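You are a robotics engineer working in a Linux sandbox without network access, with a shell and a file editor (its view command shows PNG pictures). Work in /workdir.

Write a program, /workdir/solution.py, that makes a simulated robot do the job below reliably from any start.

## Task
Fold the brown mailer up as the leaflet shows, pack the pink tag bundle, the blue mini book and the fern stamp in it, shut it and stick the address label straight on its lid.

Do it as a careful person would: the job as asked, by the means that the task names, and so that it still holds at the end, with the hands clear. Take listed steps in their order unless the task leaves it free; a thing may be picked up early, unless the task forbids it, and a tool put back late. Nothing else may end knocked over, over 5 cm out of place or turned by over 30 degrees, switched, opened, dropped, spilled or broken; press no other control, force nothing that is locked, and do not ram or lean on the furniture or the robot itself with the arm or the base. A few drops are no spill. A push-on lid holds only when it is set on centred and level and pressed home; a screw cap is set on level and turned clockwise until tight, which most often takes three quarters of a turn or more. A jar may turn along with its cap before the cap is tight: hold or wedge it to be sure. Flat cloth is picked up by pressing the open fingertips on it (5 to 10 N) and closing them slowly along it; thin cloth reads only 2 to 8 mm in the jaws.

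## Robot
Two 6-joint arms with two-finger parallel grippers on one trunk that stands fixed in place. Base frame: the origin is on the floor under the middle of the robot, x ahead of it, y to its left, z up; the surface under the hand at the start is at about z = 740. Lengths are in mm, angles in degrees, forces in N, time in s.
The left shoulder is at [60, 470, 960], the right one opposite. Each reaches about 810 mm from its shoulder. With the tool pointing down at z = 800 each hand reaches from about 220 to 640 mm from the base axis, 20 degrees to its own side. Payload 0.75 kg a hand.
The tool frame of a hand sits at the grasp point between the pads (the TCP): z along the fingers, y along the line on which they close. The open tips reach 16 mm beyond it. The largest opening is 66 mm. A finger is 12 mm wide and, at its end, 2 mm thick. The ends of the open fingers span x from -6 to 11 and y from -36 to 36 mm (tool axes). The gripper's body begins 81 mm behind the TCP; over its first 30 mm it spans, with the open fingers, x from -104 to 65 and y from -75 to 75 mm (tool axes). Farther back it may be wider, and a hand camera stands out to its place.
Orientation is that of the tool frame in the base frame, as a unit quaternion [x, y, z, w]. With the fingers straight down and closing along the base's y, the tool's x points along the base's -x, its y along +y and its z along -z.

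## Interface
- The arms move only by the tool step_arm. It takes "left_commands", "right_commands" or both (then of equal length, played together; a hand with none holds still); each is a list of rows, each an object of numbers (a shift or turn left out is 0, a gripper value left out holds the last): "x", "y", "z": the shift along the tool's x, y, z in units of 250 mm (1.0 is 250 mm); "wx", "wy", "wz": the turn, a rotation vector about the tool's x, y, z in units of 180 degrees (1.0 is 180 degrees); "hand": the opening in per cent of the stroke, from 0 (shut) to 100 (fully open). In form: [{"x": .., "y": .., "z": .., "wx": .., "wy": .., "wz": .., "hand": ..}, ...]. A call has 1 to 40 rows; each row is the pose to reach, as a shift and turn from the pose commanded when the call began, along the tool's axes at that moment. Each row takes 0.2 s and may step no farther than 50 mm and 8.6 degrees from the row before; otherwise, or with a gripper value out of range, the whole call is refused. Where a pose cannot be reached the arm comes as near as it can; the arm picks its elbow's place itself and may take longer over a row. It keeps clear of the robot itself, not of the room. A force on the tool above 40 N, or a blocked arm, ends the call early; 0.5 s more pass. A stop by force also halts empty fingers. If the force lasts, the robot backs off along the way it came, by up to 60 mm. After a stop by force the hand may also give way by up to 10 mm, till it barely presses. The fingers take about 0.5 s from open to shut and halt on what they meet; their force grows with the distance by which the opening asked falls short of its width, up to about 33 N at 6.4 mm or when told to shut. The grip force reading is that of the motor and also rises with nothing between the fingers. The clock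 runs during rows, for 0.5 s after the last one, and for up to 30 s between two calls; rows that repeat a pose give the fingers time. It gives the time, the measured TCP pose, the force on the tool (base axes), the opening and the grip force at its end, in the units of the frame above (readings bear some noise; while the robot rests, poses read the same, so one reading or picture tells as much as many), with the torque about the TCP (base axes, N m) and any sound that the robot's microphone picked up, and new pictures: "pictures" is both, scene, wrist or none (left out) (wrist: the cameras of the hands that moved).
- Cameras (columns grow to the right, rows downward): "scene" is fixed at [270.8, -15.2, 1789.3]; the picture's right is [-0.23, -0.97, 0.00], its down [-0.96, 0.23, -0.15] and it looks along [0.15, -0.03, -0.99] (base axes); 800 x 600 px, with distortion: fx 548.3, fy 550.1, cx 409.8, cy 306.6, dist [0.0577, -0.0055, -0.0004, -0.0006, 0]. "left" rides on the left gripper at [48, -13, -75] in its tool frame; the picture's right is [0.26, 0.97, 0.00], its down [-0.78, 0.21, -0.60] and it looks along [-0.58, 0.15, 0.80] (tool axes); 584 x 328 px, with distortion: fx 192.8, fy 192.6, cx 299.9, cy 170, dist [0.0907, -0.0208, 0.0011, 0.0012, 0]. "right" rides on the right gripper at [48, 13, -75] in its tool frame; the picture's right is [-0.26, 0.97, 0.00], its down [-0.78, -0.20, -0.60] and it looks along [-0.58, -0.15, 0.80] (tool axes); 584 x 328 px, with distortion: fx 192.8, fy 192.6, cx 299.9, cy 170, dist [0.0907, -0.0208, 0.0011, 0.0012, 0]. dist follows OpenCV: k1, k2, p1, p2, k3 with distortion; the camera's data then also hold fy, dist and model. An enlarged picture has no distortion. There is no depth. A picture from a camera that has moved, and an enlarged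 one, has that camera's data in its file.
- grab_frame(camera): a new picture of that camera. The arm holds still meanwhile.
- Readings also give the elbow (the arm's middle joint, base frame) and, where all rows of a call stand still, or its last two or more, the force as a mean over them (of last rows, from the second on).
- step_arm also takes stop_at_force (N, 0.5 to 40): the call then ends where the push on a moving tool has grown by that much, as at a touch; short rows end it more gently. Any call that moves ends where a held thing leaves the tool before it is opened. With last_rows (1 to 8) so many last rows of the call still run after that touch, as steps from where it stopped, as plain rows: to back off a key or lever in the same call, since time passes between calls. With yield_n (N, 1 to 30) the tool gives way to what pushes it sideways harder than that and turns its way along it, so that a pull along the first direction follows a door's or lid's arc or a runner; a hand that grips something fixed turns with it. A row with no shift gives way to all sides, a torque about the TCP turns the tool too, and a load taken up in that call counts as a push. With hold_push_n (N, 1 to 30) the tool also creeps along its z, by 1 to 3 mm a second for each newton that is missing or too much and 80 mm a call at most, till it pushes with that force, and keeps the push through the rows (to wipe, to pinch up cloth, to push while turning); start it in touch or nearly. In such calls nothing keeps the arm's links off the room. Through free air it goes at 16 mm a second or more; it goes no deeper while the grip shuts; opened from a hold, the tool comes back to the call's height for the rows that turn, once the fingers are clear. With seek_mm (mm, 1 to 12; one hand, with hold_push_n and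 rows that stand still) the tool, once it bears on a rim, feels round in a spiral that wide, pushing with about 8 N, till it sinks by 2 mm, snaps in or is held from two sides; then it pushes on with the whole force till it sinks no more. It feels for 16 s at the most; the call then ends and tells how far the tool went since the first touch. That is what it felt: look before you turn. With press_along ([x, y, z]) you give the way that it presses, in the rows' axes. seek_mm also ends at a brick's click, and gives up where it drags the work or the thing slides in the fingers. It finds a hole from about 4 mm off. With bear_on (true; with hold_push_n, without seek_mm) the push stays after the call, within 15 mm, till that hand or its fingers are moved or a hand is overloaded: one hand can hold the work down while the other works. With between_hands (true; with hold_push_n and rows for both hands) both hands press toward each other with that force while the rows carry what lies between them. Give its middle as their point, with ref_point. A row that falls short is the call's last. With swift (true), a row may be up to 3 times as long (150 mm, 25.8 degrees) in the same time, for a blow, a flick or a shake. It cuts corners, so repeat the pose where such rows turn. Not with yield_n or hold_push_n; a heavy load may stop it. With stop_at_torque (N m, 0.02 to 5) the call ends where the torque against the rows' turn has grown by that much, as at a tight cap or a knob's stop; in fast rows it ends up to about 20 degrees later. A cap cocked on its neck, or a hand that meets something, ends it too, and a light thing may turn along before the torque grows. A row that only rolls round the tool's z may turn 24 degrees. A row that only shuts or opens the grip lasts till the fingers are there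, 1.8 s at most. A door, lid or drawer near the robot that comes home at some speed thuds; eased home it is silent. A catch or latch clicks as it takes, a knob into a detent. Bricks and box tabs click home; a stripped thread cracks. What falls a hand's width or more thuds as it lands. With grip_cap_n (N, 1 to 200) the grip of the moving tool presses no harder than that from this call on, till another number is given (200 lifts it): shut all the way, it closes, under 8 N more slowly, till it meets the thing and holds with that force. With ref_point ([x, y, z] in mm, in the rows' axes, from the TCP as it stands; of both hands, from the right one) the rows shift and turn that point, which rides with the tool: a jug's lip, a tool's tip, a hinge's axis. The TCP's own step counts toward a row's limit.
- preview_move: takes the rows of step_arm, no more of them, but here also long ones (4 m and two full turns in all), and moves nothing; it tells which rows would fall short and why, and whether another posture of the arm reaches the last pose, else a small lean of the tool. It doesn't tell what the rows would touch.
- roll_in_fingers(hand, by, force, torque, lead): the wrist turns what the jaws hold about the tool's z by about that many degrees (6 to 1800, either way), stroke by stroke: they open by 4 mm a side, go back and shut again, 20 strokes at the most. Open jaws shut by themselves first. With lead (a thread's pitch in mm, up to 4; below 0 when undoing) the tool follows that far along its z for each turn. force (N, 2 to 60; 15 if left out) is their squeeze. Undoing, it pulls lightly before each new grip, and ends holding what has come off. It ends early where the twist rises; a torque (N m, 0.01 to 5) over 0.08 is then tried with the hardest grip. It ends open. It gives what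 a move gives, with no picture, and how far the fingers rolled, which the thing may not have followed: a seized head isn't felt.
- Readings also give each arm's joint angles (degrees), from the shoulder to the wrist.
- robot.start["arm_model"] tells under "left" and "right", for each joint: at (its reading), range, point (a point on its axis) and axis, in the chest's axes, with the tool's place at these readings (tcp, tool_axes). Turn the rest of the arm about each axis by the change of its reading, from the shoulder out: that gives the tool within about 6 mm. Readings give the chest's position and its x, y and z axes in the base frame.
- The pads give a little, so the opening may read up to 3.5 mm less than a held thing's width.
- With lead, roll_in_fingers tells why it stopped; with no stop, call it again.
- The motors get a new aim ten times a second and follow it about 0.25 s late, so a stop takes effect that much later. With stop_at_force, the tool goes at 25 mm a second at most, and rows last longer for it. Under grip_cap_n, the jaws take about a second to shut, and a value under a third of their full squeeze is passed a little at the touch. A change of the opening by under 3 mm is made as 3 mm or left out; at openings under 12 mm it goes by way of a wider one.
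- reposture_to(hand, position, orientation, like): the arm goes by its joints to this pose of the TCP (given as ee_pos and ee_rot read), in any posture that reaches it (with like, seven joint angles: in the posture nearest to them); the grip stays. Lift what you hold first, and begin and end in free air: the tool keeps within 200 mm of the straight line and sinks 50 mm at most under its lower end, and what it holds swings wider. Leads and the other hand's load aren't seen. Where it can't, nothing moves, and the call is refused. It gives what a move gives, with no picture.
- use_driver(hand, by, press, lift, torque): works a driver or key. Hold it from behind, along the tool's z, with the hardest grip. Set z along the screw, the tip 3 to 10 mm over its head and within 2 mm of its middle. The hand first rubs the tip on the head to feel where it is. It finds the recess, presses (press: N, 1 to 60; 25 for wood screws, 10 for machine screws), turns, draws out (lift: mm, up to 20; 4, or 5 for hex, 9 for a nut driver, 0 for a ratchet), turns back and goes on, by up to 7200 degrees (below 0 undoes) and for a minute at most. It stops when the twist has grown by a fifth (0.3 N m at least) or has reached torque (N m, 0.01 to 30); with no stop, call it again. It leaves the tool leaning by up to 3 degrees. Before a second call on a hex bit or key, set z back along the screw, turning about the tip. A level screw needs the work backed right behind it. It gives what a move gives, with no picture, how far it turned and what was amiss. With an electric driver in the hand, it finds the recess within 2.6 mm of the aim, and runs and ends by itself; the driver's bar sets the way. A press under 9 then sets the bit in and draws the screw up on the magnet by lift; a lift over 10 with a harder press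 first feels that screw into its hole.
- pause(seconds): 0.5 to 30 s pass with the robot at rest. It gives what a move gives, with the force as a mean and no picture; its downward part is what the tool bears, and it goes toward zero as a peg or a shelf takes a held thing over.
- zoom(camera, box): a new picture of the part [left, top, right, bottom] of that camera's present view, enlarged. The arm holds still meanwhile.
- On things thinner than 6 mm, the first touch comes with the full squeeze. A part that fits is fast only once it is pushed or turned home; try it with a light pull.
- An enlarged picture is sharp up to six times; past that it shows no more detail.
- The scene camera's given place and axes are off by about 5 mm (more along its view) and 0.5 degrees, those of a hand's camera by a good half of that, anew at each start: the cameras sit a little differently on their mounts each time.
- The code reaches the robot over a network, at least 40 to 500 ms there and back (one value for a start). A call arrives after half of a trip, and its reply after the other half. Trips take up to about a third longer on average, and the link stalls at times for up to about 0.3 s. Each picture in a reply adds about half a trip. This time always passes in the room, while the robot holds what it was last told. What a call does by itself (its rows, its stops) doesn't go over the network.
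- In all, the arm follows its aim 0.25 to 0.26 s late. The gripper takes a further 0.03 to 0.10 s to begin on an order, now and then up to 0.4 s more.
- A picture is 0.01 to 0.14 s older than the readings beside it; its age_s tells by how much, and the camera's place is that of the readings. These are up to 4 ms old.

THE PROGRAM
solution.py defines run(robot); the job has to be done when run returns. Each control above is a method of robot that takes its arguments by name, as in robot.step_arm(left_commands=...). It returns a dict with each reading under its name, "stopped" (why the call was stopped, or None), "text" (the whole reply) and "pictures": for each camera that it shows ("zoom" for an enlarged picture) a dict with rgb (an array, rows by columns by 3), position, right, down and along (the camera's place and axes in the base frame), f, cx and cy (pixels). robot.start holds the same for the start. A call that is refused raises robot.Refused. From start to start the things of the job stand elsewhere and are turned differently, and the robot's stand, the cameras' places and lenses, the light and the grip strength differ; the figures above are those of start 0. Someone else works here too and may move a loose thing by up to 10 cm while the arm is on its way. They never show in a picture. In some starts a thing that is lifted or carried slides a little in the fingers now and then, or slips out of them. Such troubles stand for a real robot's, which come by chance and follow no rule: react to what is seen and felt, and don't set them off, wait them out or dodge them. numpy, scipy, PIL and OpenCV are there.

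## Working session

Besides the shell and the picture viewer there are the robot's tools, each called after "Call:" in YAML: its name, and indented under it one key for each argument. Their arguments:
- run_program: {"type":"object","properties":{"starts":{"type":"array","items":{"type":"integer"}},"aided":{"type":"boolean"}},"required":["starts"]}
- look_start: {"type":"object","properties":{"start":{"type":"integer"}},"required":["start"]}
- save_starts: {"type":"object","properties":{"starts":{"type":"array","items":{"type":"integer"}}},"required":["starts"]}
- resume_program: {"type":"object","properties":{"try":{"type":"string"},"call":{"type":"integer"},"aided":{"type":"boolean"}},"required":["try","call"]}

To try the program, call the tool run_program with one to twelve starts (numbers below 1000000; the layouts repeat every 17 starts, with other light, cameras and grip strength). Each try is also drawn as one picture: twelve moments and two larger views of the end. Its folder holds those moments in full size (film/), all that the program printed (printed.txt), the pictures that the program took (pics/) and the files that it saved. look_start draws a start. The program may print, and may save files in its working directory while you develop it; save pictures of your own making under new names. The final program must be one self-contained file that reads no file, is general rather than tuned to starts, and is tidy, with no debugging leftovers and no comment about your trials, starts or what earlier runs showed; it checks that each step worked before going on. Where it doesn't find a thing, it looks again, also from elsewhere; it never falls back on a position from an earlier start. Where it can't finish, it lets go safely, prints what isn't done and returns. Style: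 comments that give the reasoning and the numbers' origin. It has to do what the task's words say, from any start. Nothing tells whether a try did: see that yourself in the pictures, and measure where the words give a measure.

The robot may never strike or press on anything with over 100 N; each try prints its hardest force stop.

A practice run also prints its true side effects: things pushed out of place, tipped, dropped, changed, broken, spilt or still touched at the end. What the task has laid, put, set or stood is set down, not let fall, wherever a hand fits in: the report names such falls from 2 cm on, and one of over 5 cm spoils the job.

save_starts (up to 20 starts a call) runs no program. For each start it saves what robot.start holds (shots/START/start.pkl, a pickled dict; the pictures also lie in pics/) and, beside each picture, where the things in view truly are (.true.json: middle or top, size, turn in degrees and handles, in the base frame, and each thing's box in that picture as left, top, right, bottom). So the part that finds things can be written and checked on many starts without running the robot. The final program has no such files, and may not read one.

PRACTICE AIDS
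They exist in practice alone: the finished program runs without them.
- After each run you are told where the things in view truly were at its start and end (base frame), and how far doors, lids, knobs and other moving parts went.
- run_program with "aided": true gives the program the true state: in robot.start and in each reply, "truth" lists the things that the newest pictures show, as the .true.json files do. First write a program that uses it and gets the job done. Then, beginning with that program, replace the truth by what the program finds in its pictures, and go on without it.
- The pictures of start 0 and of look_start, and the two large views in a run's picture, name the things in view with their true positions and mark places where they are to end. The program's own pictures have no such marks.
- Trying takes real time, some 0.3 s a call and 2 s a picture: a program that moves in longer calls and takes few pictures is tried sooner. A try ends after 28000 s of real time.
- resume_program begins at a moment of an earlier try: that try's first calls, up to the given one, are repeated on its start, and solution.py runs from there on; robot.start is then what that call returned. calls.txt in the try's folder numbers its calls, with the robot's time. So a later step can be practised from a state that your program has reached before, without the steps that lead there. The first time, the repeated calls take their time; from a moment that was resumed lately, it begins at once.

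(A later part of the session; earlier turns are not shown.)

```bash
cd /workdir && cat src/h_bench.py src/i_fold.py
```

```text
# ---------------------------------------------------------------- moves that all steps share
def lower_jaw(point, R):
    """Where the middle of the open fingertips is when the lower one of them is at this point."""
    return point + R[:, 1] * np.sign(R[2, 1]) * 100 * JAW


def named(part, arm):
    return part + (' L' if arm.sign > 0 else ' R')


def resistance(angle, length):
    """Moment in N mm with which a crease of this length resists its first folding."""
    return (0.45 * angle + 7) * length / 120


def overbend(rest):
    """How far to bend a crease, for some seconds, so that it springs back to this angle."""
    return rest / 0.64 + 8.3


class Site:
    """Where the mailer should lie for a step: near a given place, with these panels clear of the other things.

    The hands need the rectangles low (u from, to, v from, to) free of all things, and high free of the feeder.
    """

    def __init__(self, things, near, panels, low=(), high=(), dxs=(-10, 0, 10)):
        def filled(rectangles):
            return [(u, v, 0) for u0, u1, v0, v1 in rectangles
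                    for u in np.linspace(u0, u1, 6) for v in np.linspace(v0, v1, 9)]
        card = list(RIM_POINT[np.isin(RIM_PANEL, [NAMES.index(name) for name in panels])])
        card += [point * (0.5, 0.85, 1) for point in card[::3]]
        self.things, self.low, self.high = things, np.array(card + filled(low)), np.array(card + filled(low + high))
        x, y, yaw = near
        self.goal = min((Mailer(x + dx, y + dy, yaw) for dx in dxs for dy in range(-120, 121, 4)),
                        key=lambda place: abs(place.y - y) + 2 * abs(place.x - x) + 30 * self.crowding(place))

    def crowding(self, place):
        """By how much things are nearer than 18 mm. Nudging one that is to be packed matters the least."""
        def short(thing, points):
            return max(0, 18 - thing.gap(points @ place.R.T + place.at(0, 0, 0)))
        return sum(short(thing, self.low) / 2 if name in ITEMS else short(thing, self.high)
                   for name, thing in self.things.items())

    def suits(self, place, slack):
        """Toward the robot there is little to spare, and each degree of yaw brings an ear 2.5 mm nearer."""
        return (place.apart(self.goal) < slack and place.x - 2.5 * abs(place.yaw) > self.goal.x - 24
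                and self.crowding(place) < self.crowding(self.goal) + slack / 3)


class Bench(Robot):
    """The robot together with what it knows of the things before it.

    Places are given in mailer axes as for the left hand, and are mirrored for the right one.
    """

    def __init__(self, link):
        super().__init__(link)
        self.cameras = {arm: Shot(link.start['pictures'][arm.side if arm else 'scene'], arm)
                        for arm in (None, *self.arms)}
        self.mailer, self.scene_error, self.things = None, np.zeros(6), {}
        self.locked, self.packed, self.doubted, self.stuck = set(), [], [], False
        self.bent = {name: 151 for name in NAMES}      # how far each crease was last overbent
        # A hand is 'away', 'watching', 'working', or holds the mailer in the way that is named here.
        self.duty = {arm: 'away' for arm in self.arms}

    def other(self, arm):
        return self.right if arm is self.left else self.left

    def at(self, arm, u, v, w):
        return self.mailer.at(u, arm.sign * v, w)

    def along(self, arm, u, v, w):
        return self.mailer.R @ vec(u, arm.sign * v, w)

    def aim(self, arm, heading, tilt, roll=0):
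        return self.mailer.R @ pointing(arm.sign * heading, tilt, arm.sign * roll)

    def panel(self, name, folds):
        """Turn and shift of a panel if these creases were folded so."""
        Rs, ts = self.mailer.copy(folds).frames()
        return Rs[NAMES.index(name)], ts[NAMES.index(name)]

    def aside(self, arm):
        """Free air beside the mailer, where the hand may swing round without sweeping over anything."""
        return vec(320, arm.sign * max(270, 290 + arm.sign * self.mailer.y), TABLE + 235)

    def enter(self, arm, poses, opening):
        """Make ready beside the mailer for work that passes through these poses."""
        self.release(arm)
        self.swing(arm, self.aside(arm), poses[0][1], poses)
        arm.opening, self.duty[arm] = opening, 'working'

    def leave(self, arm, *via):
        self.move({arm: [(arm.pose()[0], None, None, FREE), *[(p,) for p in via], (self.aside(arm),)]}, partly=True)
        self.duty[arm] = 'away'

    def grip(self, arm, force):
        """Shut the jaws; under a cap on their force this takes about a second."""
        self.move({arm: [(None, None, 0)] + [()] * 4}, grip_cap_n=force)

    def ungrip(self, arm, opening):
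        """Open the jaws, in a call of its own so that they are clear before the hand moves."""
        self.move({arm: [(None, None, opening, FREE), (), ()]}, grip_cap_n=200)

    def release(self, *arms):
        """Take these hands off the mailer if they are holding it."""
        for arm in arms:
            if self.duty[arm] in ('away', 'watching', 'working'):
                continue
            if self.duty[arm] in ('front wall', 'side wall'):
                self.move({arm: [(arm.pose()[0], None, None, FREE), ()]})
                self.ungrip(arm, 45)
            out = self.along(arm, 0, 30, 55) if self.duty[arm] == 'wall top' else 100 * Z
            self.leave(arm, arm.pose()[0] + out)

    def let_go(self):
        """After a mishap: open the working hands, draw them back along their fingers, and clear the table."""
        for arm in sorted(self.arms, key=lambda arm: self.duty[arm] != 'working'):
            if self.duty[arm] == 'working':
                arm.carrying = False
                tip, R = arm.pose()
                self.move({arm: [(tip, R, None, FREE)]})
                self.ungrip(arm, min(100, arm.width / (2 * JAW) + 30))
                back = tip - 60 * R[:, 2] * (tip[2] < TABLE + 200)
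                self.leave(arm, back, back + max(0, TABLE + 150 - back[2]) * Z)
            self.release(arm)

    def until(self, done, step, tries=4):
        """Repeat a step, which begins from whatever the cameras last showed, until its work is done."""
        trouble = 'no progress'
        for _ in range(tries):
            if done():
                return
            try:
                step()
            except Failed as failure:
                trouble = failure
                print('%s; letting go and looking again' % failure)
                self.let_go()
                if self.mailer:
                    self.look(self.mailer.folds)
        if not done():
            raise Failed(trouble)

    # ------------------------------------------------------------ looking
    def watch(self, arm):
        """Turn the hand's camera toward the mailer, with the fingers out of the way below it."""
        if self.duty[arm] == 'away':
            self.swing(arm, self.aside(arm), pointing(-78 * arm.sign, 16, 180))
            self.move({arm: [(None, None, 100)]})
            self.duty[arm] = 'watching'

    def shots(self, points):
        """Enlarged pictures of these points, from the scene camera and from the hands that are free."""
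        for arm in self.arms:
            self.watch(arm)
        return [close_up(self, arm, points) for arm in (None, *self.arms) if not arm or self.duty[arm] == 'watching']

    def look(self, expected=None):
        """Measure the mailer anew. The creases that are named have moved, probably to these angles."""
        self.mailer = track(self, self.mailer.copy(expected), list(expected or ()))

    def moved(self):
        """Look, and give up the step if the mailer is no longer where the hands took it to be."""
        before = self.mailer
        self.mailer = track(self, before, []).copy(before.folds)
        if self.mailer.apart(before) > 20:
            raise Failed('the mailer has moved')

    # ------------------------------------------------------------ holding
    def press(self, spots, force):
        """Set the shut fingertips of one hand or both down on the card: {arm: (point, tool axes)}."""
        # A leaning fingertip touches with its corner, 6 mm from its middle.
        low = {arm: point + 6 * abs(R[2, 0]) * Z for arm, (point, R) in spots.items()}
        for arm, (point, R) in spots.items():
            self.enter(arm, [(point + 100 * Z, R), (point, R)], 0)
        self.move({arm: [(p + 100 * Z,), (p + 8 * Z,)] for arm, p in low.items()})
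        self.settle(*spots)
        self.move({arm: [(p - Z,), (None, None, None, -force * Z)] for arm, p in low.items()}, step=4)

    def spot(self, arm, place, attitude=None, goal=None):
        """A point on the flat card and the tool's axes; by default the hand leans toward its shoulder."""
        point = self.at(arm, *place, CARD)
        if attitude:
            return point, self.aim(arm, *attitude)
        end = (goal or self.mailer).at(place[0], arm.sign * place[1], CARD)
        reach = point - arm.points[1]
        choices = [pointing(np.degrees(np.arctan2(reach[1], reach[0])), tilt) for tilt in (62, 70, 78, 86, 54)]
        return point, arm.choose(choices, lambda R: [(p, R) for p in (point + 100 * Z, point, end, end + 100 * Z)])

    def hold(self, arm, place, attitude=None, force=14):
        """Pin the card to the mat with one fingertip."""
        if self.duty[arm] != (place, force):
            self.press({arm: self.spot(arm, place, attitude)}, force)
            self.duty[arm] = (place, force)
            self.moved()

    def carry(self, arm, goal):
        """Slide the box, one of whose walls is between the jaws, to the goal."""
        tip, R = arm.pose()
        self.move({arm: [(tip, R, 0, -2 * Z), (), ()]}, grip_cap_n=25)
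        self.move({arm: [(goal.at(*self.mailer.local(tip)), goal.R @ self.mailer.R.T @ R), (), ()]}, step=8)
        self.mailer = goal.copy(self.mailer.folds)

    def clamp(self, arm, goal=None):
        """Pinch the front wall and bear down on it, which keeps the box from sliding and from turning."""
        if self.duty[arm] == 'front wall' and not goal:
            return
        tip, R = self.at(arm, -61.5, 36, 54), self.aim(arm, -90, 55, 180)
        self.enter(arm, [(tip + 70 * Z, R), (tip, R)], 50)
        self.move({arm: [(tip + 70 * Z,), (tip,)]})
        self.settle(arm)
        self.grip(arm, 25)
        if not 0.8 < arm.width < 7:
            raise Failed('the front wall is not between the jaws')
        if goal:
            self.carry(arm, goal)
        self.move({arm: [(None, None, None, -10 * Z), ()]})
        self.duty[arm] = 'front wall'
        self.moved()

    def steady(self, arm):
        """Bear down on the top of a side wall, the one place that the closing lid leaves free."""
        if self.duty[arm] == 'wall top':
            return
        tip, R = self.at(arm, -22, 91, 77), self.aim(arm, -90, 58, 180)
        self.enter(arm, [(tip, R)], 60)
        self.move({arm: [(self.at(arm, -22, 125, 130),), (tip + 8 * Z,)]})
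        self.settle(arm)
        self.move({arm: [(tip,), (None, None, None, -10 * Z), ()]}, step=4)
        self.duty[arm] = 'wall top'
        self.moved()

    # ------------------------------------------------------------ placing
    def slide(self, goal):
        """Slide the blank toward the goal under two fingertips, which grip card better than card grips the mat."""
        start = self.mailer
        # The back ears are far from the robot's platform; once they are up, the side strips serve.
        spot = ((98, 116), None) if start.folds['back'] < 10 else ((5, 152), (-90, 60))
        self.press({arm: self.spot(arm, *spot, goal) for arm in self.arms}, 4)
        paths, ends = {}, {}
        for arm in self.arms:
            place = (*start.local(arm.pose()[0])[:2], arm.pose(arm.aim)[0][2] - TABLE)
            way = [Mailer(start.x + t * (goal.x - start.x), start.y + t * (goal.y - start.y),
                          start.yaw + t * (goal.yaw - start.yaw)).at(*place) for t in (0.02, 0.25, 0.5, 0.75, 1)]
            paths[arm] = [(p, None, None, 2.5 * unit(way[-1] - way[0]) - 4 * Z) for p in way] + [()]
            ends[arm] = way[-1]
        self.move(paths, step=6)
        for _ in range(3):
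            short = {arm: (ends[arm] - arm.pose()[0]) * vec(1, 1, 0) for arm in self.arms}
            if max(map(np.linalg.norm, short.values())) < 3:
                break
            self.move({arm: [(arm.pose(arm.aim)[0] + short[arm],), ()] for arm in self.arms}, step=4)
        self.mailer = goal.copy(start.folds)
        self.move({arm: [(arm.pose()[0], None, None, FREE), (arm.pose()[0] + 100 * Z,), (self.aside(arm),)]
                   for arm in self.arms})
        self.duty = {arm: 'away' for arm in self.arms}

    def place(self, site, slack):
        """Bring the mailer to the site, unless it is near enough already."""
        def once():
            raised = [arm for arm in self.arms if self.mailer.folds[named('outer', arm)] > 10]
            if raised:
                self.release(*self.arms)
                self.clamp(next(arm for arm in self.arms if arm in self.locked or arm not in raised), site.goal)
                self.release(*self.arms)
            else:
                self.slide(site.goal)
            self.look()
        if not site.suits(self.mailer, slack):
            self.until(lambda: site.suits(self.mailer, 0.7 * slack), once, 5)


# ---------------------------------------------------------------- folding the box
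# Where a fingertip pins the mailer down, how the hand stands (heading, tilt, roll), and the force.
STRIP_HOLD = ((-30, 205), (-90, 72, -90), 12)
EAR_HOLD = ((-20, 118), (-90, 86, 180), 10)
BOTTOM_HOLD = ((-25, 36), (-90, 74, 180), 14)
STRIPS = ('inner L', 'outer L', 'outer R', 'inner R')


def height(b, arm, name, edge):
    """How high a point on the edge of a panel is above the table."""
    return b.mailer.point(name, edge[0], arm.sign * edge[1])[2] - TABLE


def hook(b, arm, name, edge, inward, width, attitude, top, hold):
    """Lift the edge of a panel that lies flat, so that a finger can get under it afterwards.

    No finger is thin enough to slip under the card. So one slides along the mat up to the edge
    while the other hand pins the blank, and as long as it pushes toward the crease, friction
    lets it take the edge along on an arc. The panel keeps about a third of that bend.
    """
    other, push = b.other(arm), 7
    b.hold(other, *hold, force=18)
    R, d = b.aim(arm, *attitude), b.along(arm, *inward, 0)
    foot = b.at(arm, *edge, 0)

    def finger(point, force=None):
        return lower_jaw(point, R), R, None, force
    b.enter(arm, [finger(foot)], 100)
    b.move({arm: [finger(foot - 5 * d + 90 * Z), finger(foot - 5 * d + 8 * Z)]})
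    b.settle(arm)
    b.move({arm: [finger(foot - 5 * d, -3 * Z), ()]}, step=3)
    b.move({arm: [finger(foot, push * d - 3 * Z), (), ()], other: [(None, None, None, -3 * d - 18 * Z)]})
    # The edge slips off a finger that keeps moving, but stays on one that halts every few millimetres.
< truncated lines 310-397 >
...})
        b.grip(arm, 200)
        rise = [over(a) for a in np.linspace(min(folds['back'] + 5, 76), 76, 6)]
    if not 0.8 < arm.width < 7:
        raise Failed('the wing is not between the jaws')
    b.move({arm: rise}, step=12)
    # The wall is about to sweep over the bottom, so the other hand moves out to the strip.
    b.release(other)
    b.press({other: b.spot(other, *STRIP_HOLD[:2])}, 7)
    b.duty[other] = 'strip'

    def bend(angles):
        return [(*over(a), resistance(a, 180) / 73 * b.along(arm, -sind(a), 0, cosd(a)) - Z) for a in angles]
    b.move({arm: bend(np.linspace(83, top, 12)), other: [(None, None, None, b.along(arm, 1.5, 0, -7))]}, step=12,
           grip_cap_n=14)
    b.settle(arm)
    b.wait(12)
    b.move({arm: [(*over(a), FREE) for a in np.linspace(top - 10, 104, 5)]}, step=12)
    b.ungrip(arm, 100)
    tip, R, _ = over(104)
    b.leave(arm, tip - 45 * R[:, 2], tip - 45 * R[:, 2] + 90 * Z)
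    b.release(other)
    b.look({'back': 86, 'lid': -6, name: 0})


def bend_back(b):
    """Press the back wall over with the fingertips: through the lid it cannot be bent far enough to stay."""
    arm, site = back_site(b)
    start, top = b.mailer.folds['back'] - 3, b.bent['back'] + 5

    def against(a, off=3, out=0):
        """The fingers come round the ear from behind, and stand up as the wall goes down."""
        heading, tilt, r = [np.interp(a, (85, 110, 150), values) for values in
                            ((-135, -133, -125), (22, 34, 60), (58, 56, 54))]
        point = b.mailer.copy({'back': a}).point('back', 61.5 + r, arm.sign * 75, -off)
        return point + b.along(arm, 0, out, out / 2), b.aim(arm, heading, tilt)

    def poses():
        return [against(start, 20, 105), against(start, 20)] + [against(a) for a in (start, 110, top)]
    b.place(site, 60 if arm.posture_for(poses())[0] > 3 else 14)
    b.hold(b.other(arm), *STRIP_HOLD)
    b.enter(arm, poses(), 0)
    b.move({arm: poses()[:3]})
    # Past 137 degrees the ears bear on the side strips, and the wall takes a much harder push.
    b.move({arm: [(*against(a), None, np.interp(a, (95, 137, 150), (0, 2.5, 6)) * b.along(arm, -sind(a), 0, cosd(a)))
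                  for a in np.linspace(start, top, 12)]}, step=6)
    b.settle(arm)
    b.wait(12)
    b.bent['back'] = top
    b.move({arm: [(*against(a), None, FREE) for a in np.linspace(top - 8, 82, 9)]
            + [against(82, 20), against(82, 20, 105)]}, step=8)
    b.leave(arm)
    b.release(b.other(arm))
    b.look({'back': 89, 'front': 84, 'lid': 0, 'back ear L': -20, 'back ear R': -20})


def hold_for_ear(b, arm):
    """The hand that comes behind the right back ear needs room beside the feeder."""
    b.place(Site(b.things, (342, -5, 0), STRIPS, high=((60, 170, -262, -200),)), 26)
    b.hold(b.other(arm), *EAR_HOLD)


def fold_back_ear(b, arm):
    """Push a back ear round with the fingertips; the wing above it leaves no room for a grip."""
    name = named('back ear', arm)
    hold_for_ear(b, arm)
    start = b.mailer.folds[name]
    top = b.bent[name] = min(162, b.bent[name] + (89 - start) / 0.64 if start > 70 else overbend(89) + 6)

    def behind(a, off=4, back=0):
        """Steep at first, to keep the camera above the feeder; then flat and low, under the wing.

        The push makes the wall lean back by some degrees.
        """
        heading, tilt, w, lean = [np.interp(a, (0, 30, 60, 90, 120, 155), values) for values in (
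            (-105, -95, -85, -84, -82, -77), (52, 43, 38, 36, 32, 31), (32, 32, 30, 27, 23, 22), (0, 0, 2, 4, 5, 5))]
        R, wall = b.aim(arm, heading, tilt), min(b.mailer.folds['back'], 90 - lean)
        return b.mailer.copy({name: a, 'back': wall}).point(name, 61.5 + w, arm.sign * 137.7, -off) - back * R[:, 2], R
    b.enter(arm, [behind(a) for a in (start, 60, top, 80)], 0)
    b.move({arm: [(behind(start, 16, 40)[0] + 70 * Z * (start < 40),), behind(start, 16, 18), behind(start, 16)]})
    b.settle(arm)
    b.move({arm: [(*behind(a), None, resistance(a, 68) / 48 * unit(behind(a + 1)[0] - behind(a)[0]))
                  for a in np.linspace(start, top, 12)]}, step=8)
    b.settle(arm)
    b.wait(12)
    b.move({arm: [(*behind(a), None, FREE) for a in np.linspace(top - 8, 80, 6)] + [behind(80, 8, 80)]}, step=12)
    b.leave(arm)
    b.look({name: 89, 'back': 84})


def fold_front_ear(b, arm):
    """Take a front ear between the jaws, which keeps its wall from leaning, and overbend it."""
    name = named('front ear', arm)
    hold_for_ear(b, arm)
    start, leaning = b.mailer.folds[name] + 8, b.mailer.folds['front']

    def grip(a, opening=0):
        """The jaws stand the wall up as they turn; leaning 7 degrees toward the crease spares the wrist some roll."""
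        place = b.mailer.copy({name: a, 'front': np.interp(a, (start, start + 40), (leaning, 87))})
        R, _ = b.panel(name, {name: a, 'front': 87})
        return place.point(name, -103.5, arm.sign * 132.7), R @ axes((cosd(7), arm.sign * sind(7), 0), arm.sign * Z), opening
    tip, R, _ = grip(start)
    top = b.bent[name] = min(160, b.bent[name] + (97 - start) / 0.64 if start > 78 else overbend(89) + 3)
    # At the end of the arc the wrist may run out of roll; the jaws then stay a little behind the ear.
    turned = arm.choose(np.arange(top, 130, -2), lambda top: [grip(a) for a in (start, 100, top)], 2.5)
    b.enter(arm, [grip(a) for a in (start, 100, turned, 90)], 55)
    b.move({arm: [(tip - 60 * R[:, 2] + 60 * Z,), (tip - 60 * R[:, 2],), (tip,)]})
    b.settle(arm)
    b.move({arm: [grip(start, opening) for opening in (50, 30, 15, 0, 0, 0)]})
    if not 0.8 < arm.width < 7:
        raise Failed('the ear is not between the jaws')
    b.move({arm: [(grip(a)[0], grip(min(a, turned))[1]) for a in np.linspace(start, top, 14)[1:]]}, step=12)
    b.settle(arm)
    b.wait(12)
    b.move({arm: [grip(a) for a in np.linspace(top - 16, 90, 6)]}, step=12)
    b.ungrip(arm, 40)
    tip, R, _ = grip(90)
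    b.leave(arm, tip - 60 * R[:, 2], tip - 60 * R[:, 2] + 60 * Z)
    b.look({name: 89, 'front': 87})


def leaning_wall(b):
    """Below 85 degrees a wall lifts its ears into the side walls' way; beyond 90.5 it is in their way itself."""
    return next((wall for wall in ('back', 'front') if abs(b.mailer.folds[wall] - 87.6) > 2.4), None)


def set_wall(b, arm, wall, angle):
    """Move a wall with the jaws loosely astride it: within some 15 degrees, friction keeps a crease as it is put."""
    start, opening = b.mailer.folds[wall], 40
    name, point, z = {'back': (named('wing', arm), (200, 98), (-sind(25), -cosd(25))),
                      'front': ('front', (-125, 45), (sind(60), -cosd(60)))}[wall]

    def astride(a, lead=0, back=0):
        R, t = b.panel(name, {wall: a})
        fingers = vec(z[0], arm.sign * z[1], 0)
        tool = R @ axes(fingers, Z)
        return (R @ (vec(point[0], arm.sign * point[1], CARD / 2 + lead) - back * fingers) + t,
                tool @ turn(180 * Z) if tool[2, 0] > 0 else tool)
    b.enter(arm, [astride(start, back=80), astride(start), astride(angle)], opening)
    b.move({arm: [astride(start, back=80), astride(start)]}, step=15)
    b.move({arm: [astride(angle, np.sign(angle - start) * (JAW * opening - CARD / 2))]}, step=2)
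    b.settle(arm)
    b.move({arm: [astride(angle), astride(angle, back=80)]}, step=10)
    b.leave(arm)
    b.look({wall: angle, 'lid': b.mailer.folds['lid']})


def curl_strip(b, arm):
    """Get a finger under a side strip, grip its end and crease the outer wall by standing it up."""
    outer, top, inner = (named(part, arm) for part in ('outer', 'top', 'inner'))

    def grip(a, bend, opening=0):
        """The hand swivels toward the robot as it rises, so as to pass in front of the lid."""
        R, t = b.panel(inner, {outer: a, top: 8, inner: bend})
        return (R @ vec(-35, arm.sign * 211.1, JAW * opening or CARD / 2) + t,
                R @ pointing(-90 * arm.sign, 0, -90 * arm.sign) @ turn(-min(a / 5, 11) * Y), opening)
    R = b.aim(arm, -90, 55, -90)
    under = [(lower_jaw(b.at(arm, -35, v, w), R), R) for v, w in ((258, 70), (252, 9), (249, 3.5), (228, 4), (212, 18))]
    upright = arm.choose((91, 85, 79, 73), lambda a: [under[0], grip(45, 26), grip(a, 47 - 0.46 * a)], 4)
    rise = [grip(a, 47 - 0.46 * a) for a in np.linspace(15, upright, 6)]
    b.enter(arm, under + rise, 100)
    b.move({arm: under[:2]})
    b.settle(arm)
    b.move({arm: under[2:] + [grip(2, 45, 100)]}, step=8)
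    b.move({arm: [grip(2, 45, opening) for opening in (80, 60, 40, 25, 12, 0, 0, 0, 0)]})
    if not 0.8 < arm.width < 7:
        raise Failed('the side strip is not between the jaws')
    b.move({arm: rise}, step=10)
    b.wait(6)
    b.move({arm: [grip(upright - 16, 10), grip(55, 15)]}, step=12)
    b.ungrip(arm, 50)
    tip, R, _ = grip(55, 15)
    b.leave(arm, tip - 55 * R[:, 2], b.at(arm, -35, 250, 130))
    b.look({outer: 50, top: 5, inner: 20})


def astride(b, arm, v, w, tilt, opening, finger=1, skew=0):
    """A pose with the jaws across a side wall and the outer (1) or inner (-1) fingertip at v, w."""
    R = b.aim(arm, skew - 90, tilt, 90)
    inward = R[:, 1] * np.sign(R[:, 1] @ b.along(arm, 0, -1, 0))
    return b.at(arm, -10, v, w) + finger * JAW * opening * inward, R, opening


def roll_strip(b, arm):
    """Roll the strip over the ears and squeeze the double wall until its tabs click into the bottom."""
    outer, top, inner = (named(part, arm) for part in ('outer', 'top', 'inner'))
    # The inner finger pushes a straight strip up, rides over it and draws its end down; the outer one then
    # backs the wall. A strip that has been rolled before hangs over the ears, and the outer finger alone stands it up.
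    # The push begins just above the wall's top: any higher, the inner panel alone would fold.
    _, v, w = np.abs(b.mailer.local(b.mailer.point(outer, 0, arm.sign * 179, 6)))
    straight = [(*pose, -1) for pose in (
        (v + 55, 170, 85, 60), (v + 55, w, 82, 60), (v + 8, w, 80, 60), (125, 80, 76, 80), (101, 83, 74, 100),
        (92, 81, 73, 100), (88, 75, 72, 100), (83, 74, 71, 100), (68, 78, 66, 100), (48, 80, 61, 100))]
    rolled = [(*pose, 100, 1) for pose in ((185, 130, 74), (180, 60, 70), (148, 51, 62), (124, 55, 62), (110, 58, 63),
                                           (96, 55, 64))]
    backed = [(96, 45, 64, 100, 1), (96, 30, 72, 92, 1)]
    way = (rolled if b.mailer.folds[top] + b.mailer.folds[inner] > 55 else straight) + backed
    square = astride(b, arm, 90, 20, 89, 0)

    def skewed(way):
        return arm.choose([[astride(b, arm, *pose, skew) for pose in way] for skew in range(0, 30, 4)],
                          lambda path: path + [square])
    path = skewed(way)
    b.enter(arm, path + [square], path[0][2])
    b.move({arm: path[:2]})
    b.move({arm: path[2:5]}, step=8)
    b.settle(arm)
    b.move({arm: path[5:8]}, step=2)
    b.move({arm: path[7:]}, step=8)
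    b.release(b.other(arm))
    b.look({outer: 88, top: 75, inner: 45})
    heard, stalled = b.clicks, 0
    for attempt in range(7):
        b.move({arm: [astride(b, arm, 96, 29, 82, 67), astride(b, arm, 96, 22, 89, 50)]}, step=6)
        b.settle(arm)
        b.move({arm: [astride(b, arm, 90, 20, 84 if attempt else 89, 0)] + [()] * 5}, step=6, grip_cap_n=30)
        # Three layers of card read under 10.2 mm: the tabs are then over their slots, and the fingers rub them in.
        for depth, force in ((0, 8), (2, 14), (4, 20)):
            if b.clicks < heard + 2 and arm.width < 10.2 and arm.pose()[0][2] > TABLE + 16:
                b.move({arm: [(*astride(b, arm, 90, 20 - depth, 89, 0), -force * Z), (), ()]}, step=3, grip_cap_n=10)
        if b.clicks > heard:
            b.move({arm: [(None, square[1])]})
            b.mailer.folds.update({outer: 90, top: 82, inner: 98})
            b.duty[arm] = 'side wall'
            b.locked.add(arm)
            return b.look()
        # Where the tabs have stalled on the bottom, each fresh squeeze sets the creases a little further.
        stalled += arm.width < 10.2
        b.move({arm: [(None, None, None, FREE), astride(b, arm, 96, 30, 80, 80), (), ()]})
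        b.look({top: 60, inner: 80})
        if stalled == 3 and b.clicks == heard:
            break
    # The strip's spring would lift the box along with the fingers, so the box is held while they leave.
    b.move({arm: skewed(rolled + backed)[-1:]}, step=8)
    b.look({outer: 80, top: 50, inner: 70})
    b.hold(b.other(arm), *BOTTOM_HOLD)
    b.move({arm: skewed(rolled + backed)[::-1]}, step=8, partly=True)
    b.leave(arm)
    b.look({outer: 51, top: 40, inner: 50})


def side_site(b):
    """Where the mailer leaves room for the work on the next side strip, or for what follows the last."""
    if not b.locked:
        far, near = (Site(b.things, (x, np.clip(b.mailer.y, -30, 30), 0), STRIPS, low=((-55, 10, 246, 285),))
                     for x in (342, 322))
        # Far to the right, the left hand has no reach to spare.
        return far if far.goal.y > -70 else near
    if len(b.locked) == 1:
        return Site(b.things, (342, 25, 0), ('bottom', 'outer R', 'inner R'), high=((-60, 15, -350, -246),))
    return Site(b.things, HOME, ('bottom',))


def build_side(b, arm):
    """Take the next step with a side strip."""
    inner, edge = named('inner', arm), (-10, 243.4)
    if height(b, arm, inner, edge) < 8.5 and b.mailer.folds[named('outer', arm)] < 25:
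        b.place(side_site(b), 26)
        return hook(b, arm, inner, edge, (0, -1), 74, (-90, 68, -90), 54, ((-19, 50), EAR_HOLD[1]))
    if b.mailer.folds[named('outer', arm)] < 25:
        b.hold(b.other(arm), *BOTTOM_HOLD)
        return curl_strip(b, arm)
    for _ in range(3):
        b.place(side_site(b), 60)
        if leaning_wall(b) and not b.locked:
            set_wall(b, b.other(arm), leaning_wall(b), 88)
    b.hold(b.other(arm), *BOTTOM_HOLD)
    roll_strip(b, arm)
    if arm in b.locked:
        b.carry(arm, side_site(b).goal)
        b.release(arm)
        b.look()


def fold_box(b):
    """The leaflet's first four steps: front and back wall, ears, outer walls, inner walls."""
    def fold(name):
        return b.mailer.folds[name]
    b.until(lambda: fold('front') > (75 if b.bent['front'] > 162 else 84.5), lambda: raise_front(b), 9)
    b.until(lambda: fold('back') > 60, lambda: raise_back(b), 9)
    b.until(lambda: fold('back') > 86 or b.bent['back'] > 159, lambda: bend_back(b))
    # Until the sides go up, the lid leans back, out of the hands' way.
    b.until(lambda: fold('back') < 83, lambda: set_wall(b, b.left, 'back', 76))
    for arm in b.arms:
        for name, step in ((named('back ear', arm), fold_back_ear), (named('front ear', arm), fold_front_ear)):
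            b.until(lambda: fold(name) > (75 if b.bent[name] > 159 else 84), lambda: step(b, arm), 5)
    for arm in b.arms:
        b.until(lambda: arm in b.locked, lambda: build_side(b, arm), 10)
```

Call:
run_program:
  starts: [49,50,51,53,55,56,58,59,60,62,64,65]
  aided: true

```text
start 49: the program ran to its end; ended at 1896 s after 921 calls; force stops 0; side effects: none; picture: runs/067_start49/film.png
truly, at the start (base frame, mm): brown mailer middle [310.0, 61.0, 741.0], turned -79.0 degrees; pink tag bundle middle [501.0, 339.0, 748.0], turned -115.0 degrees; brown mailer inside top [314.0, 62.0, 743.0], turned -79.0 degrees; blue mini book middle [600.0, 365.0, 748.0], turned 80.0 degrees; fern stamp middle [373.0, 380.0, 748.0], turned -32.0 degrees; address label middle [467.0, -340.0, 815.0], turned -101.0 degrees; brown mailer right outer wall middle [334.0, -66.0, 741.0], turned to 0.0 degrees (shut 90.0, open 0.0); brown mailer right back ear middle [427.0, -36.0, 741.0], turned to 0.0 degrees (shut 90.0, open 0.0); brown mailer right wall top middle [342.0, -105.0, 741.0], turned to 0.0 degrees (shut 90.0, open 0.0); brown mailer back wall middle [406.0, 80.0, 741.0], turned to -0.0 degrees (shut 90.0, open 0.0); brown mailer right front ear middle [237.0, -72.0, 741.0], turned to -0.0 degrees (shut 90.0, open 0.0); brown mailer right inner wall middle [349.0, -144.0, 741.0], turned to 0.0 degrees (shut 90.0, open 0.0); brown mailer front wall middle [214.0, 43.0, 741.0], turned to 0.0 degrees (shut 90.0, open 0.0); brown mailer right lid wing middle [522.0, -10.0, 741.0], turned to 0.0 degrees (shut 90.0, open 0.0); brown mailer lid middle [501.0, 98.0, 741.0], turned to -0.0 degrees (shut 90.0, open 0.0); brown mailer left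 lid wing middle [481.0, 205.0, 741.0], turned to 0.0 degrees (shut 90.0, open 0.0)
truly, at the end (base frame, mm): brown mailer middle [374.0, -33.0, 741.0], turned -89.0 degrees; brown mailer inside top [378.0, -32.0, 743.0], turned -89.0 degrees; fern stamp middle [381.0, -31.0, 784.0], turned -178.0 degrees; address label middle [374.0, -52.0, 814.0], turned -90.0 degrees; brown mailer right wall top middle [376.0, -123.0, 815.0], turned to 82.8 degrees (shut 90.0, open 0.0); brown mailer left wall top middle [372.0, 58.0, 815.0], turned to 81.5 degrees (shut 90.0, open 0.0); label feeder middle [504.0, -347.0, 777.0], turned -101.0 degrees; brown mailer right front ear middle [342.0, -123.0, 777.0], turned to 89.6 degrees (shut 90.0, open 0.0); brown mailer right outer wall middle [376.0, -126.0, 778.0], turned to 89.7 degrees (shut 90.0, open 0.0); brown mailer right inner wall middle [376.0, -119.0, 779.0], turned to 96.6 degrees (shut 90.0, open 0.0); brown mailer left outer wall middle [372.0, 61.0, 778.0], turned to 89.7 degrees (shut 90.0, open 0.0); brown mailer left front ear middle [338.0, 57.0, 777.0], turned to 89.6 degrees (shut 90.0, open 0.0); brown mailer right lid wing middle [378.0, -109.0, 785.0], turned to 101.1 degrees (shut 90.0, open 0.0); brown mailer left inner wall middle [372.0, 54.0, 780.0], turned to 97.9 degrees (shut 90.0, open 0.0); brown mailer right back ear middle [410.0, -122.0, 776.0], turned to 89.6 degrees (shut 90.0, open 0.0); brown mailer left lid wing middle [374.0, 44.0, 785.0], turned to 100.6 degrees (shut 90.0, open 0.0)
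truly, parts that move: brown mailer right outer wall turns from 90 (shut) to 0 (open) degrees: 0 at the start, -4.3 to 90.4 on the way, 89.7 at the end; brown mailer right back ear turns from 90 (shut) to 0 (open) degrees: 0 at the start, -28.8 to 151 on the way, 89.6 at the end; brown mailer right wall top turns from 90 (shut) to 0 (open) degrees: 0 at the start, -0.7 to 98.3 on the way, 82.8 at the end; brown mailer back wall turns from 90 (shut) to 0 (open) degrees: -0 at the start, -0 to 154.5 on the way, 90.7 at the end; brown mailer right front ear turns from 90 (shut) to 0 (open) degrees: -0 at the start, -30.5 to 146.5 on the way, 89.6 at the end; brown mailer right inner wall turns from 90 (shut) to 0 (open) degrees: 0 at the start, 0 to 106.8 on the way, 96.6 at the end; brown mailer front wall turns from 90 (shut) to 0 (open) degrees: 0 at the start, 0 to 147.7 on the way, 89.4 at the end; brown mailer right lid wing turns from 90 (shut) to 0 (open) degrees: 0 at the start, -0.2 to 172 on the way, 101.1 at the end

start 50: the program ran to its end; ended at 1951 s after 924 calls; force stops 0; side effects: none; picture: runs/067_start50/film.png
truly, at the start (base frame, mm): brown mailer middle [332.0, -29.0, 741.0], turned -87.0 degrees; pink tag bundle middle [447.0, 400.0, 748.0], turned -108.0 degrees; brown mailer inside top [336.0, -29.0, 743.0], turned -87.0 degrees; blue mini book middle [540.0, 340.0, 748.0], turned 75.0 degrees; fern stamp middle [297.0, 290.0, 748.0], turned -36.0 degrees; address label middle [380.0, -379.0, 815.0], turned -65.0 degrees; brown mailer left inner wall middle [319.0, 180.0, 741.0], turned to 0.0 degrees (shut 90.0, open 0.0); brown mailer left wall top middle [322.0, 141.0, 741.0], turned to 0.0 degrees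 (shut 90.0, open 0.0); brown mailer left outer wall middle [324.0, 101.0, 741.0], turned to 0.0 degrees (shut 90.0, open 0.0); brown mailer left back ear middle [421.0, 94.0, 741.0], turned to 0.0 degrees (shut 90.0, open 0.0); brown mailer front wall middle [234.0, -35.0, 741.0], turned to 0.0 degrees (shut 90.0, open 0.0); brown mailer right front ear middle [242.0, -152.0, 741.0], turned to -0.0 degrees (shut 90.0, open 0.0); brown mailer right outer wall middle [339.0, -159.0, 741.0], turned to 0.0 degrees (shut 90.0, open 0.0); brown mailer left front ear middle [228.0, 83.0, 741.0], turned to -0.0 degrees (shut 90.0, open 0.0); brown mailer left lid wing middle [520.0, 91.0, 741.0], turned to 0.0 degrees (shut 90.0, open 0.0); brown mailer back wall middle [430.0, -23.0, 741.0], turned to -0.0 degrees (shut 90.0, open 0.0)
truly, at the end (base frame, mm): brown mailer middle [378.0, -30.0, 741.0], turned -92.0 degrees; pink tag bundle middle [385.0, -32.0, 751.0], turned 178.0 degrees; brown mailer inside top [382.0, -30.0, 743.0], turned -92.0 degrees; blue mini book middle [379.0, -28.0, 767.0], turned -2.0 degrees; fern stamp middle [379.0, -28.0, 784.0], turned 178.0 degrees; address label middle [377.0, -49.0, 814.0], turned -94.0 degrees; label feeder middle [413.0, -363.0, 777.0], turned -64.0 degrees; brown mailer right wall top middle [375.0, -120.0, 815.0], turned to 82.9 degrees (shut 90.0, open 0.0); brown mailer left wall top middle [382.0, 60.0, 815.0], turned to 80.9 degrees (shut 90.0, open 0.0); brown mailer right front ear middle [341.0, -119.0, 777.0], turned to 89.6 degrees (shut 90.0, open 0.0); brown mailer right outer wall middle [375.0, -123.0, 778.0], turned to 89.7 degrees (shut 90.0, open 0.0); brown mailer right inner wall middle [375.0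, -116.0, 779.0], turned to 96.5 degrees (shut 90.0, open 0.0); brown mailer left front ear middle [347.0, 62.0, 777.0], turned to 89.6 degrees (shut 90.0, open 0.0); brown mailer right lid wing middle [377.0, -107.0, 785.0], turned to 100.8 degrees (shut 90.0, open 0.0); brown mailer left outer wall middle [382.0, 64.0, 778.0], turned to 89.7 degrees (shut 90.0, open 0.0); brown mailer right back ear middle [408.0, -121.0, 776.0], turned to 89.6 degrees (shut 90.0, open 0.0)
truly, parts that move: brown mailer left inner wall turns from 90 (shut) to 0 (open) degrees: 0 at the start, -0.1 to 111.5 on the way, 98.4 at the end; brown mailer left wall top turns from 90 (shut) to 0 (open) degrees: 0 at the start, -1.5 to 94.6 on the way, 80.9 at the end; brown mailer left outer wall turns from 90 (shut) to 0 (open) degrees: 0 at the start, -0.1 to 92.1 on the way, 89.7 at the end; brown mailer left back ear turns from 90 (shut) to 0 (open) degrees: 0 at the start, -29.2 to 150.6 on the way, 89.6 at the end; brown mailer front wall turns from 90 (shut) to 0 (open) degrees: 0 at the start, 0 to 147.3 on the way, 89.4 at the end; brown mailer right front ear turns from 90 (shut) to 0 (open) degrees: -0 at the start, -28.5 to 145.2 on the way, 89.6 at the end; brown mailer right outer wall turns from 90 (shut) to 0 (open) degrees: 0 at the start, -3.4 to 90.6 on the way, 89.7 at the end; brown mailer left front ear turns from 90 (shut) to 0 (open) degrees: -0 at the start, -28.5 to 144.2 on the way, 89.6 at the end

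start 51: the program ran to its end; ended at 1657 s after 902 calls; force stops 0; side effects: none; picture: runs/067_start51/film.png
truly, at the start (base frame, mm): brown mailer middle [313.0, -26.0, 741.0], turned -113.0 degrees; pink tag bundle middle [476.0, 286.0, 748.0], turned -85.0 degrees; brown mailer inside top [317.0, -27.0, 743.0], turned -113.0 degrees; blue mini book middle [567.0, 329.0, 748.0], turned -153.0 degrees; fern stamp middle [393.0, 274.0, 748.0], turned 42.0 degrees; address label middle [495.0, -374.0, 815.0], turned -71.0 degrees; brown mailer right back ear middle [357.0, -172.0, 741.0], turned to 0.0 degrees (shut 90.0, open 0.0); brown mailer right outer wall middle [263.0, -146.0, 741.0], turned to 0.0 degrees (shut 90.0, open 0.0); brown mailer back wall middle [404.0, -64.0, 741.0], turned to -0.0 degrees (shut 90.0, open 0.0); brown mailer right wall top middle [248.0, -182.0, 741.0], turned to 0.0 degrees (shut 90.0, open 0.0); brown mailer right lid wing middle [451.0, -202.0, 741.0], turned to 0.0 degrees (shut 90.0, open 0.0); brown mailer right inner wall middle [233.0, -219.0, 741.0], turned to 0.0 degrees (shut 90.0, open 0.0); brown mailer right front ear middle [179.0, -97.0, 741.0], turned to -0.0 degrees (shut 90.0, open 0.0); brown mailer lid middle [493.0, -101.0, 741.0], turned to -0.0 degrees (shut 90.0, open 0.0); brown mailer left inner wall middle [394.0, 167.0, 741.0], turned to 0.0 degrees (shut 90.0, open 0.0); brown mailer front wall middle [223.0, 12.0, 741.0], turned to 0.0 degrees (shut 90.0, open 0.0)
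truly, at the end (base frame, mm): brown mailer middle [359.0, -23.0, 741.0], turned -92.0 degrees; brown mailer inside top [363.0, -23.0, 743.0], turned -92.0 degrees; blue mini book middle [363.0, -22.0, 767.0], turned 178.0 degrees; fern stamp middle [362.0, -22.0, 784.0], turned -1.0 degrees; address label middle [358.0, -42.0, 814.0], turned -92.0 degrees; brown mailer right wall top middle [356.0, -113.0, 815.0], turned to 81.3 degrees (shut 90.0, open 0.0); brown mailer left wall top middle [362.0, 67.0, 815.0], turned to 80.3 degrees (shut 90.0, open 0.0); brown mailer right outer wall middle [356.0, -116.0, 778.0], turned to 89.7 degrees (shut 90.0, open 0.0); brown mailer right front ear middle [322.0, -112.0, 777.0], turned to 89.6 degrees (shut 90.0, open 0.0); brown mailer right inner wall middle [356.0, -109.0, 780.0], turned to 98.0 degrees (shut 90.0, open 0.0); label feeder middle [531.0, -362.0, 777.0], turned -71.0 degrees; brown mailer left front ear middle [327.0, 68.0, 777.0], turned to 89.6 degrees (shut 90.0, open 0.0); brown mailer left outer wall middle [362.0, 71.0, 778.0], turned to 89.7 degrees (shut 90.0, open 0.0); brown mailer right lid wing middle [358.0, -100.0, 785.0], turned to 100.3 degrees (shut 90.0, open 0.0); brown mailer right back ear middle [390.0, -114.0, 776.0], turned to 89.6 degrees (shut 90.0, open 0.0); brown mailer left inner wall middle [361.0, 63.0, 780.0], turned to 99.0 degrees (shut 90.0, open 0.0)
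truly, parts that move: brown mailer right back ear turns from 90 (shut) to 0 (open) degrees: 0 at the start, -35.2 to 150 on the way, 89.6 at the end; brown mailer right outer wall turns from 90 (shut) to 0 (open) degrees: 0 at the start, -3.6 to 90.4 on the way, 89.7 at the end; brown mailer back wall turns from 90 (shut) to 0 (open) degrees: -0 at the start, -0 to 149.9 on the way, 90.7 at the end; brown mailer right wall top turns from 90 (shut) to 0 (open) degrees: 0 at the start, -1.2 to 98.3 on the way, 81.3 at the end; brown mailer right lid wing turns from 90 (shut) to 0 (open) degrees: 0 at the start, -0.1 to 172 on the way, 100.3 at the end; brown mailer right inner wall turns from 90 (shut) to 0 (open) degrees: 0 at the start, 0 to 107.1 on the way, 98 at the end; brown mailer right front ear turns from 90 (shut) to 0 (open) degrees: -0 at the start, -26.8 to 145.9 on the way, 89.6 at the end; brown mailer lid turns from 90 (shut) to 0 (open) degrees: -0 at the start, -2.5 to 91.5 on the way, 91.5 at the end

start 53: the program ran to its end; ended at 1798 s after 940 calls; force stops 0; side effects: none; picture: runs/067_start53/film.png
truly, at the start (base frame, mm): brown mailer middle [288.0, 17.0, 741.0], turned -87.0 degrees; pink tag bundle middle [434.0, 333.0, 748.0], turned -90.0 degrees; brown mailer inside top [292.0, 17.0, 743.0], turned -87.0 degrees; blue mini book middle [545.0, 329.0, 748.0], turned 68.0 degrees; fern stamp middle [336.0, 392.0, 748.0], turned -90.0 degrees; address label middle [378.0, -333.0, 815.0], turned -109.0 degrees; brown mailer left inner wall middle [277.0, 225.0, 741.0], turned to 0.0 degrees (shut 90.0, open 0.0); brown mailer left wall top middle [279.0, 186.0, 741.0], turned to 0.0 degrees (shut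 90.0, open 0.0); brown mailer front wall middle [191.0, 11.0, 741.0], turned to 0.0 degrees (shut 90.0, open 0.0); brown mailer back wall middle [386.0, 22.0, 741.0], turned to -0.0 degrees (shut 90.0, open 0.0); brown mailer right outer wall middle [295.0, -113.0, 741.0], turned to 0.0 degrees (shut 90.0, open 0.0); brown mailer left outer wall middle [281.0, 146.0, 741.0], turned to 0.0 degrees (shut 90.0, open 0.0); brown mailer left back ear middle [379.0, 139.0, 741.0], turned to 0.0 degrees (shut 90.0, open 0.0); brown mailer right front ear middle [198.0, -106.0, 741.0], turned to -0.0 degrees (shut 90.0, open 0.0); brown mailer right back ear middle [391.0, -96.0, 741.0], turned to 0.0 degrees (shut 90.0, open 0.0); brown mailer right wall top middle [297.0, -153.0, 741.0], turned to 0.0 degrees (shut 90.0, open 0.0)
truly, at the end (base frame, mm): brown mailer middle [380.0, -24.0, 741.0], turned -87.0 degrees; pink tag bundle middle [382.0, -25.0, 751.0], turned -176.0 degrees; brown mailer inside top [384.0, -23.0, 743.0], turned -87.0 degrees; blue mini book middle [382.0, -23.0, 767.0], turned 4.0 degrees; fern stamp middle [382.0, -25.0, 784.0], turned -176.0 degrees; address label middle [381.0, -46.0, 814.0], turned -88.0 degrees; label feeder middle [414.0, -345.0, 777.0], turned -109.0 degrees; brown mailer right wall top middle [385.0, -114.0, 815.0], turned to 81.8 degrees (shut 90.0, open 0.0); brown mailer left wall top middle [375.0, 66.0, 815.0], turned to 81.0 degrees (shut 90.0, open 0.0); brown mailer right front ear middle [351.0, -115.0, 777.0], turned to 89.6 degrees (shut 90.0, open 0.0); brown mailer right outer wall middle [385.0, -117.0, 778.0], turned to 89.7 degrees (shut 90.0, open 0.0); brown mailer left outer wall middle [375.0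, 70.0, 778.0], turned to 89.7 degrees (shut 90.0, open 0.0); brown mailer left front ear middle [341.0, 65.0, 777.0], turned to 89.6 degrees (shut 90.0, open 0.0); brown mailer right inner wall middle [385.0, -110.0, 780.0], turned to 97.6 degrees (shut 90.0, open 0.0); brown mailer left inner wall middle [375.0, 63.0, 780.0], turned to 98.4 degrees (shut 90.0, open 0.0); brown mailer right lid wing middle [386.0, -100.0, 785.0], turned to 100.3 degrees (shut 90.0, open 0.0)
truly, parts that move: brown mailer left inner wall turns from 90 (shut) to 0 (open) degrees: 0 at the start, 0 to 111.3 on the way, 98.4 at the end; brown mailer left wall top turns from 90 (shut) to 0 (open) degrees: 0 at the start, -1.6 to 92.9 on the way, 81 at the end; brown mailer front wall turns from 90 (shut) to 0 (open) degrees: 0 at the start, 0 to 147.4 on the way, 89.4 at the end; brown mailer back wall turns from 90 (shut) to 0 (open) degrees: -0 at the start, -0 to 154.6 on the way, 90.7 at the end; brown mailer right outer wall turns from 90 (shut) to 0 (open) degrees: 0 at the start, -6.1 to 90.4 on the way, 89.7 at the end; brown mailer left outer wall turns from 90 (shut) to 0 (open) degrees: 0 at the start, -0.1 to 91.5 on the way, 89.7 at the end; brown mailer left back ear turns from 90 (shut) to 0 (open) degrees: 0 at the start, -49.9 to 148.7 on the way, 89.6 at the end; brown mailer right front ear turns from 90 (shut) to 0 (open) degrees: -0 at the start, -28.9 to 146 on the way, 89.6 at the end

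start 55: the program ran to its end; ended at 1862 s after 968 calls; force stops 0; side effects: none; picture: runs/067_start55/film.png
truly, at the start (base frame, mm): brown mailer middle [301.0, -63.0, 741.0], turned -77.0 degrees; pink tag bundle middle [423.0, 306.0, 748.0], turned -69.0 degrees; brown mailer inside top [305.0, -62.0, 743.0], turned -77.0 degrees; blue mini book middle [547.0, 287.0, 748.0], turned 21.0 degrees; fern stamp middle [307.0, 278.0, 748.0], turned -53.0 degrees; address label middle [362.0, -446.0, 815.0], turned -112.0 degrees; brown mailer back wall middle [397.0, -40.0, 741.0], turned to -0.0 degrees (shut 90.0, open 0.0); brown mailer right outer wall middle [331.0, -189.0, 741.0], turned to 0.0 degrees (shut 90.0, open 0.0); brown mailer right back ear middle [422.0, -155.0, 741.0], turned to 0.0 degrees (shut 90.0, open 0.0); brown mailer front wall middle [206.0, -85.0, 741.0], turned to 0.0 degrees (shut 90.0, open 0.0); brown mailer right wall top middle [340.0, -228.0, 741.0], turned to 0.0 degrees (shut 90.0, open 0.0); brown mailer right front ear middle [234.0, -199.0, 741.0], turned to -0.0 degrees (shut 90.0, open 0.0); brown mailer lid middle [490.0, -18.0, 741.0], turned to -0.0 degrees (shut 90.0, open 0.0); brown mailer left back ear middle [368.0, 74.0, 741.0], turned to 0.0 degrees (shut 90.0, open 0.0); brown mailer left outer wall middle [271.0, 64.0, 741.0], turned to 0.0 degrees (shut 90.0, open 0.0); brown mailer right lid wing middle [515.0, -125.0, 741.0], turned to 0.0 degrees (shut 90.0, open 0.0)
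truly, at the end (base frame, mm): brown mailer middle [369.0, -21.0, 741.0], turned -89.0 degrees; pink tag bundle middle [376.0, -21.0, 751.0], turned -178.0 degrees; brown mailer inside top [373.0, -21.0, 743.0], turned -89.0 degrees; fern stamp middle [375.0, -20.0, 784.0], turned -178.0 degrees; address label middle [371.0, -43.0, 814.0], turned -88.0 degrees; label feeder middle [398.0, -460.0, 777.0], turned -112.0 degrees; brown mailer right wall top middle [371.0, -111.0, 815.0], turned to 80.9 degrees (shut 90.0, open 0.0); brown mailer left wall top middle [367.0, 69.0, 815.0], turned to 80.4 degrees (shut 90.0, open 0.0); brown mailer right front ear middle [337.0, -112.0, 777.0], turned to 89.6 degrees (shut 90.0, open 0.0); brown mailer right outer wall middle [371.0, -115.0, 778.0], turned to 89.7 degrees (shut 90.0, open 0.0); brown mailer right inner wall middle [371.0, -108.0, 780.0], turned to 98.5 degrees (shut 90.0, open 0.0); brown mailer left outer wall middle [367.0, 72.0, 778.0], turned to 89.7 degrees (shut 90.0, open 0.0); brown mailer left front ear middle [333.0, 68.0, 777.0], turned to 89.6 degrees (shut 90.0, open 0.0); brown mailer right lid wing middle [373.0, -98.0, 785.0], turned to 100.3 degrees (shut 90.0, open 0.0); brown mailer left inner wall middle [367.0, 65.0, 780.0], turned to 99.0 degrees (shut 90.0, open 0.0); brown mailer left lid wing middle [369.0, 56.0, 785.0], turned to 100.5 degrees (shut 90.0, open 0.0)
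truly, parts that move: brown mailer back wall turns from 90 (shut) to 0 (open) degrees: -0 at the start, -0 to 151.8 on the way, 90.7 at the end; brown mailer right outer wall turns from 90 (shut) to 0 (open) degrees: 0 at the start, -4.9 to 90.6 on the way, 89.7 at the end; brown mailer right back ear turns from 90 (shut) to 0 (open) degrees: 0 at the start, -42.8 to 150.7 on the way, 89.6 at the end; brown mailer front wall turns from 90 (shut) to 0 (open) degrees: 0 at the start, 0 to 147 on the way, 89.4 at the end; brown mailer right wall top turns from 90 (shut) to 0 (open) degrees: 0 at the start, -0.6 to 98.3 on the way, 80.9 at the end; brown mailer right front ear turns from 90 (shut) to 0 (open) degrees: -0 at the start, -27.9 to 142.1 on the way, 89.6 at the end; brown mailer lid turns from 90 (shut) to 0 (open) degrees: -0 at the start, -2.5 to 91.5 on the way, 91.5 at the end; brown mailer left back ear turns from 90 (shut) to 0 (open) degrees: 0 at the start, -20.8 to 150 on the way, 89.6 at the end

start 56: the program ran to its end; ended at 1735 s after 880 calls; force stops 0; side effects: none; picture: runs/067_start56/film.png
truly, at the start (base frame, mm): brown mailer middle [280.0, -38.0, 741.0], turned -74.0 degrees; pink tag bundle middle [434.0, 328.0, 748.0], turned -90.0 degrees; brown mailer inside top [283.0, -37.0, 743.0], turned -74.0 degrees; blue mini book middle [542.0, 296.0, 748.0], turned 105.0 degrees; fern stamp middle [354.0, 337.0, 748.0], turned -81.0 degrees; address label middle [403.0, -382.0, 815.0], turned -60.0 degrees; brown mailer right outer wall middle [316.0, -163.0, 741.0], turned to 0.0 degrees (shut 90.0, open 0.0); brown mailer right back ear middle [405.0, -124.0, 741.0], turned to 0.0 degrees (shut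 90.0, open 0.0); brown mailer right wall top middle [327.0, -201.0, 741.0], turned to 0.0 degrees (shut 90.0, open 0.0); brown mailer back wall middle [374.0, -10.0, 741.0], turned to -0.0 degrees (shut 90.0, open 0.0); brown mailer right inner wall middle [338.0, -238.0, 741.0], turned to 0.0 degrees (shut 90.0, open 0.0); brown mailer right front ear middle [220.0, -178.0, 741.0], turned to -0.0 degrees (shut 90.0, open 0.0); brown mailer right lid wing middle [497.0, -88.0, 741.0], turned to 0.0 degrees (shut 90.0, open 0.0); brown mailer front wall middle [186.0, -65.0, 741.0], turned to 0.0 degrees (shut 90.0, open 0.0); brown mailer lid middle [466.0, 17.0, 741.0], turned to -0.0 degrees (shut 90.0, open 0.0); brown mailer left back ear middle [339.0, 102.0, 741.0], turned to 0.0 degrees (shut 90.0, open 0.0)
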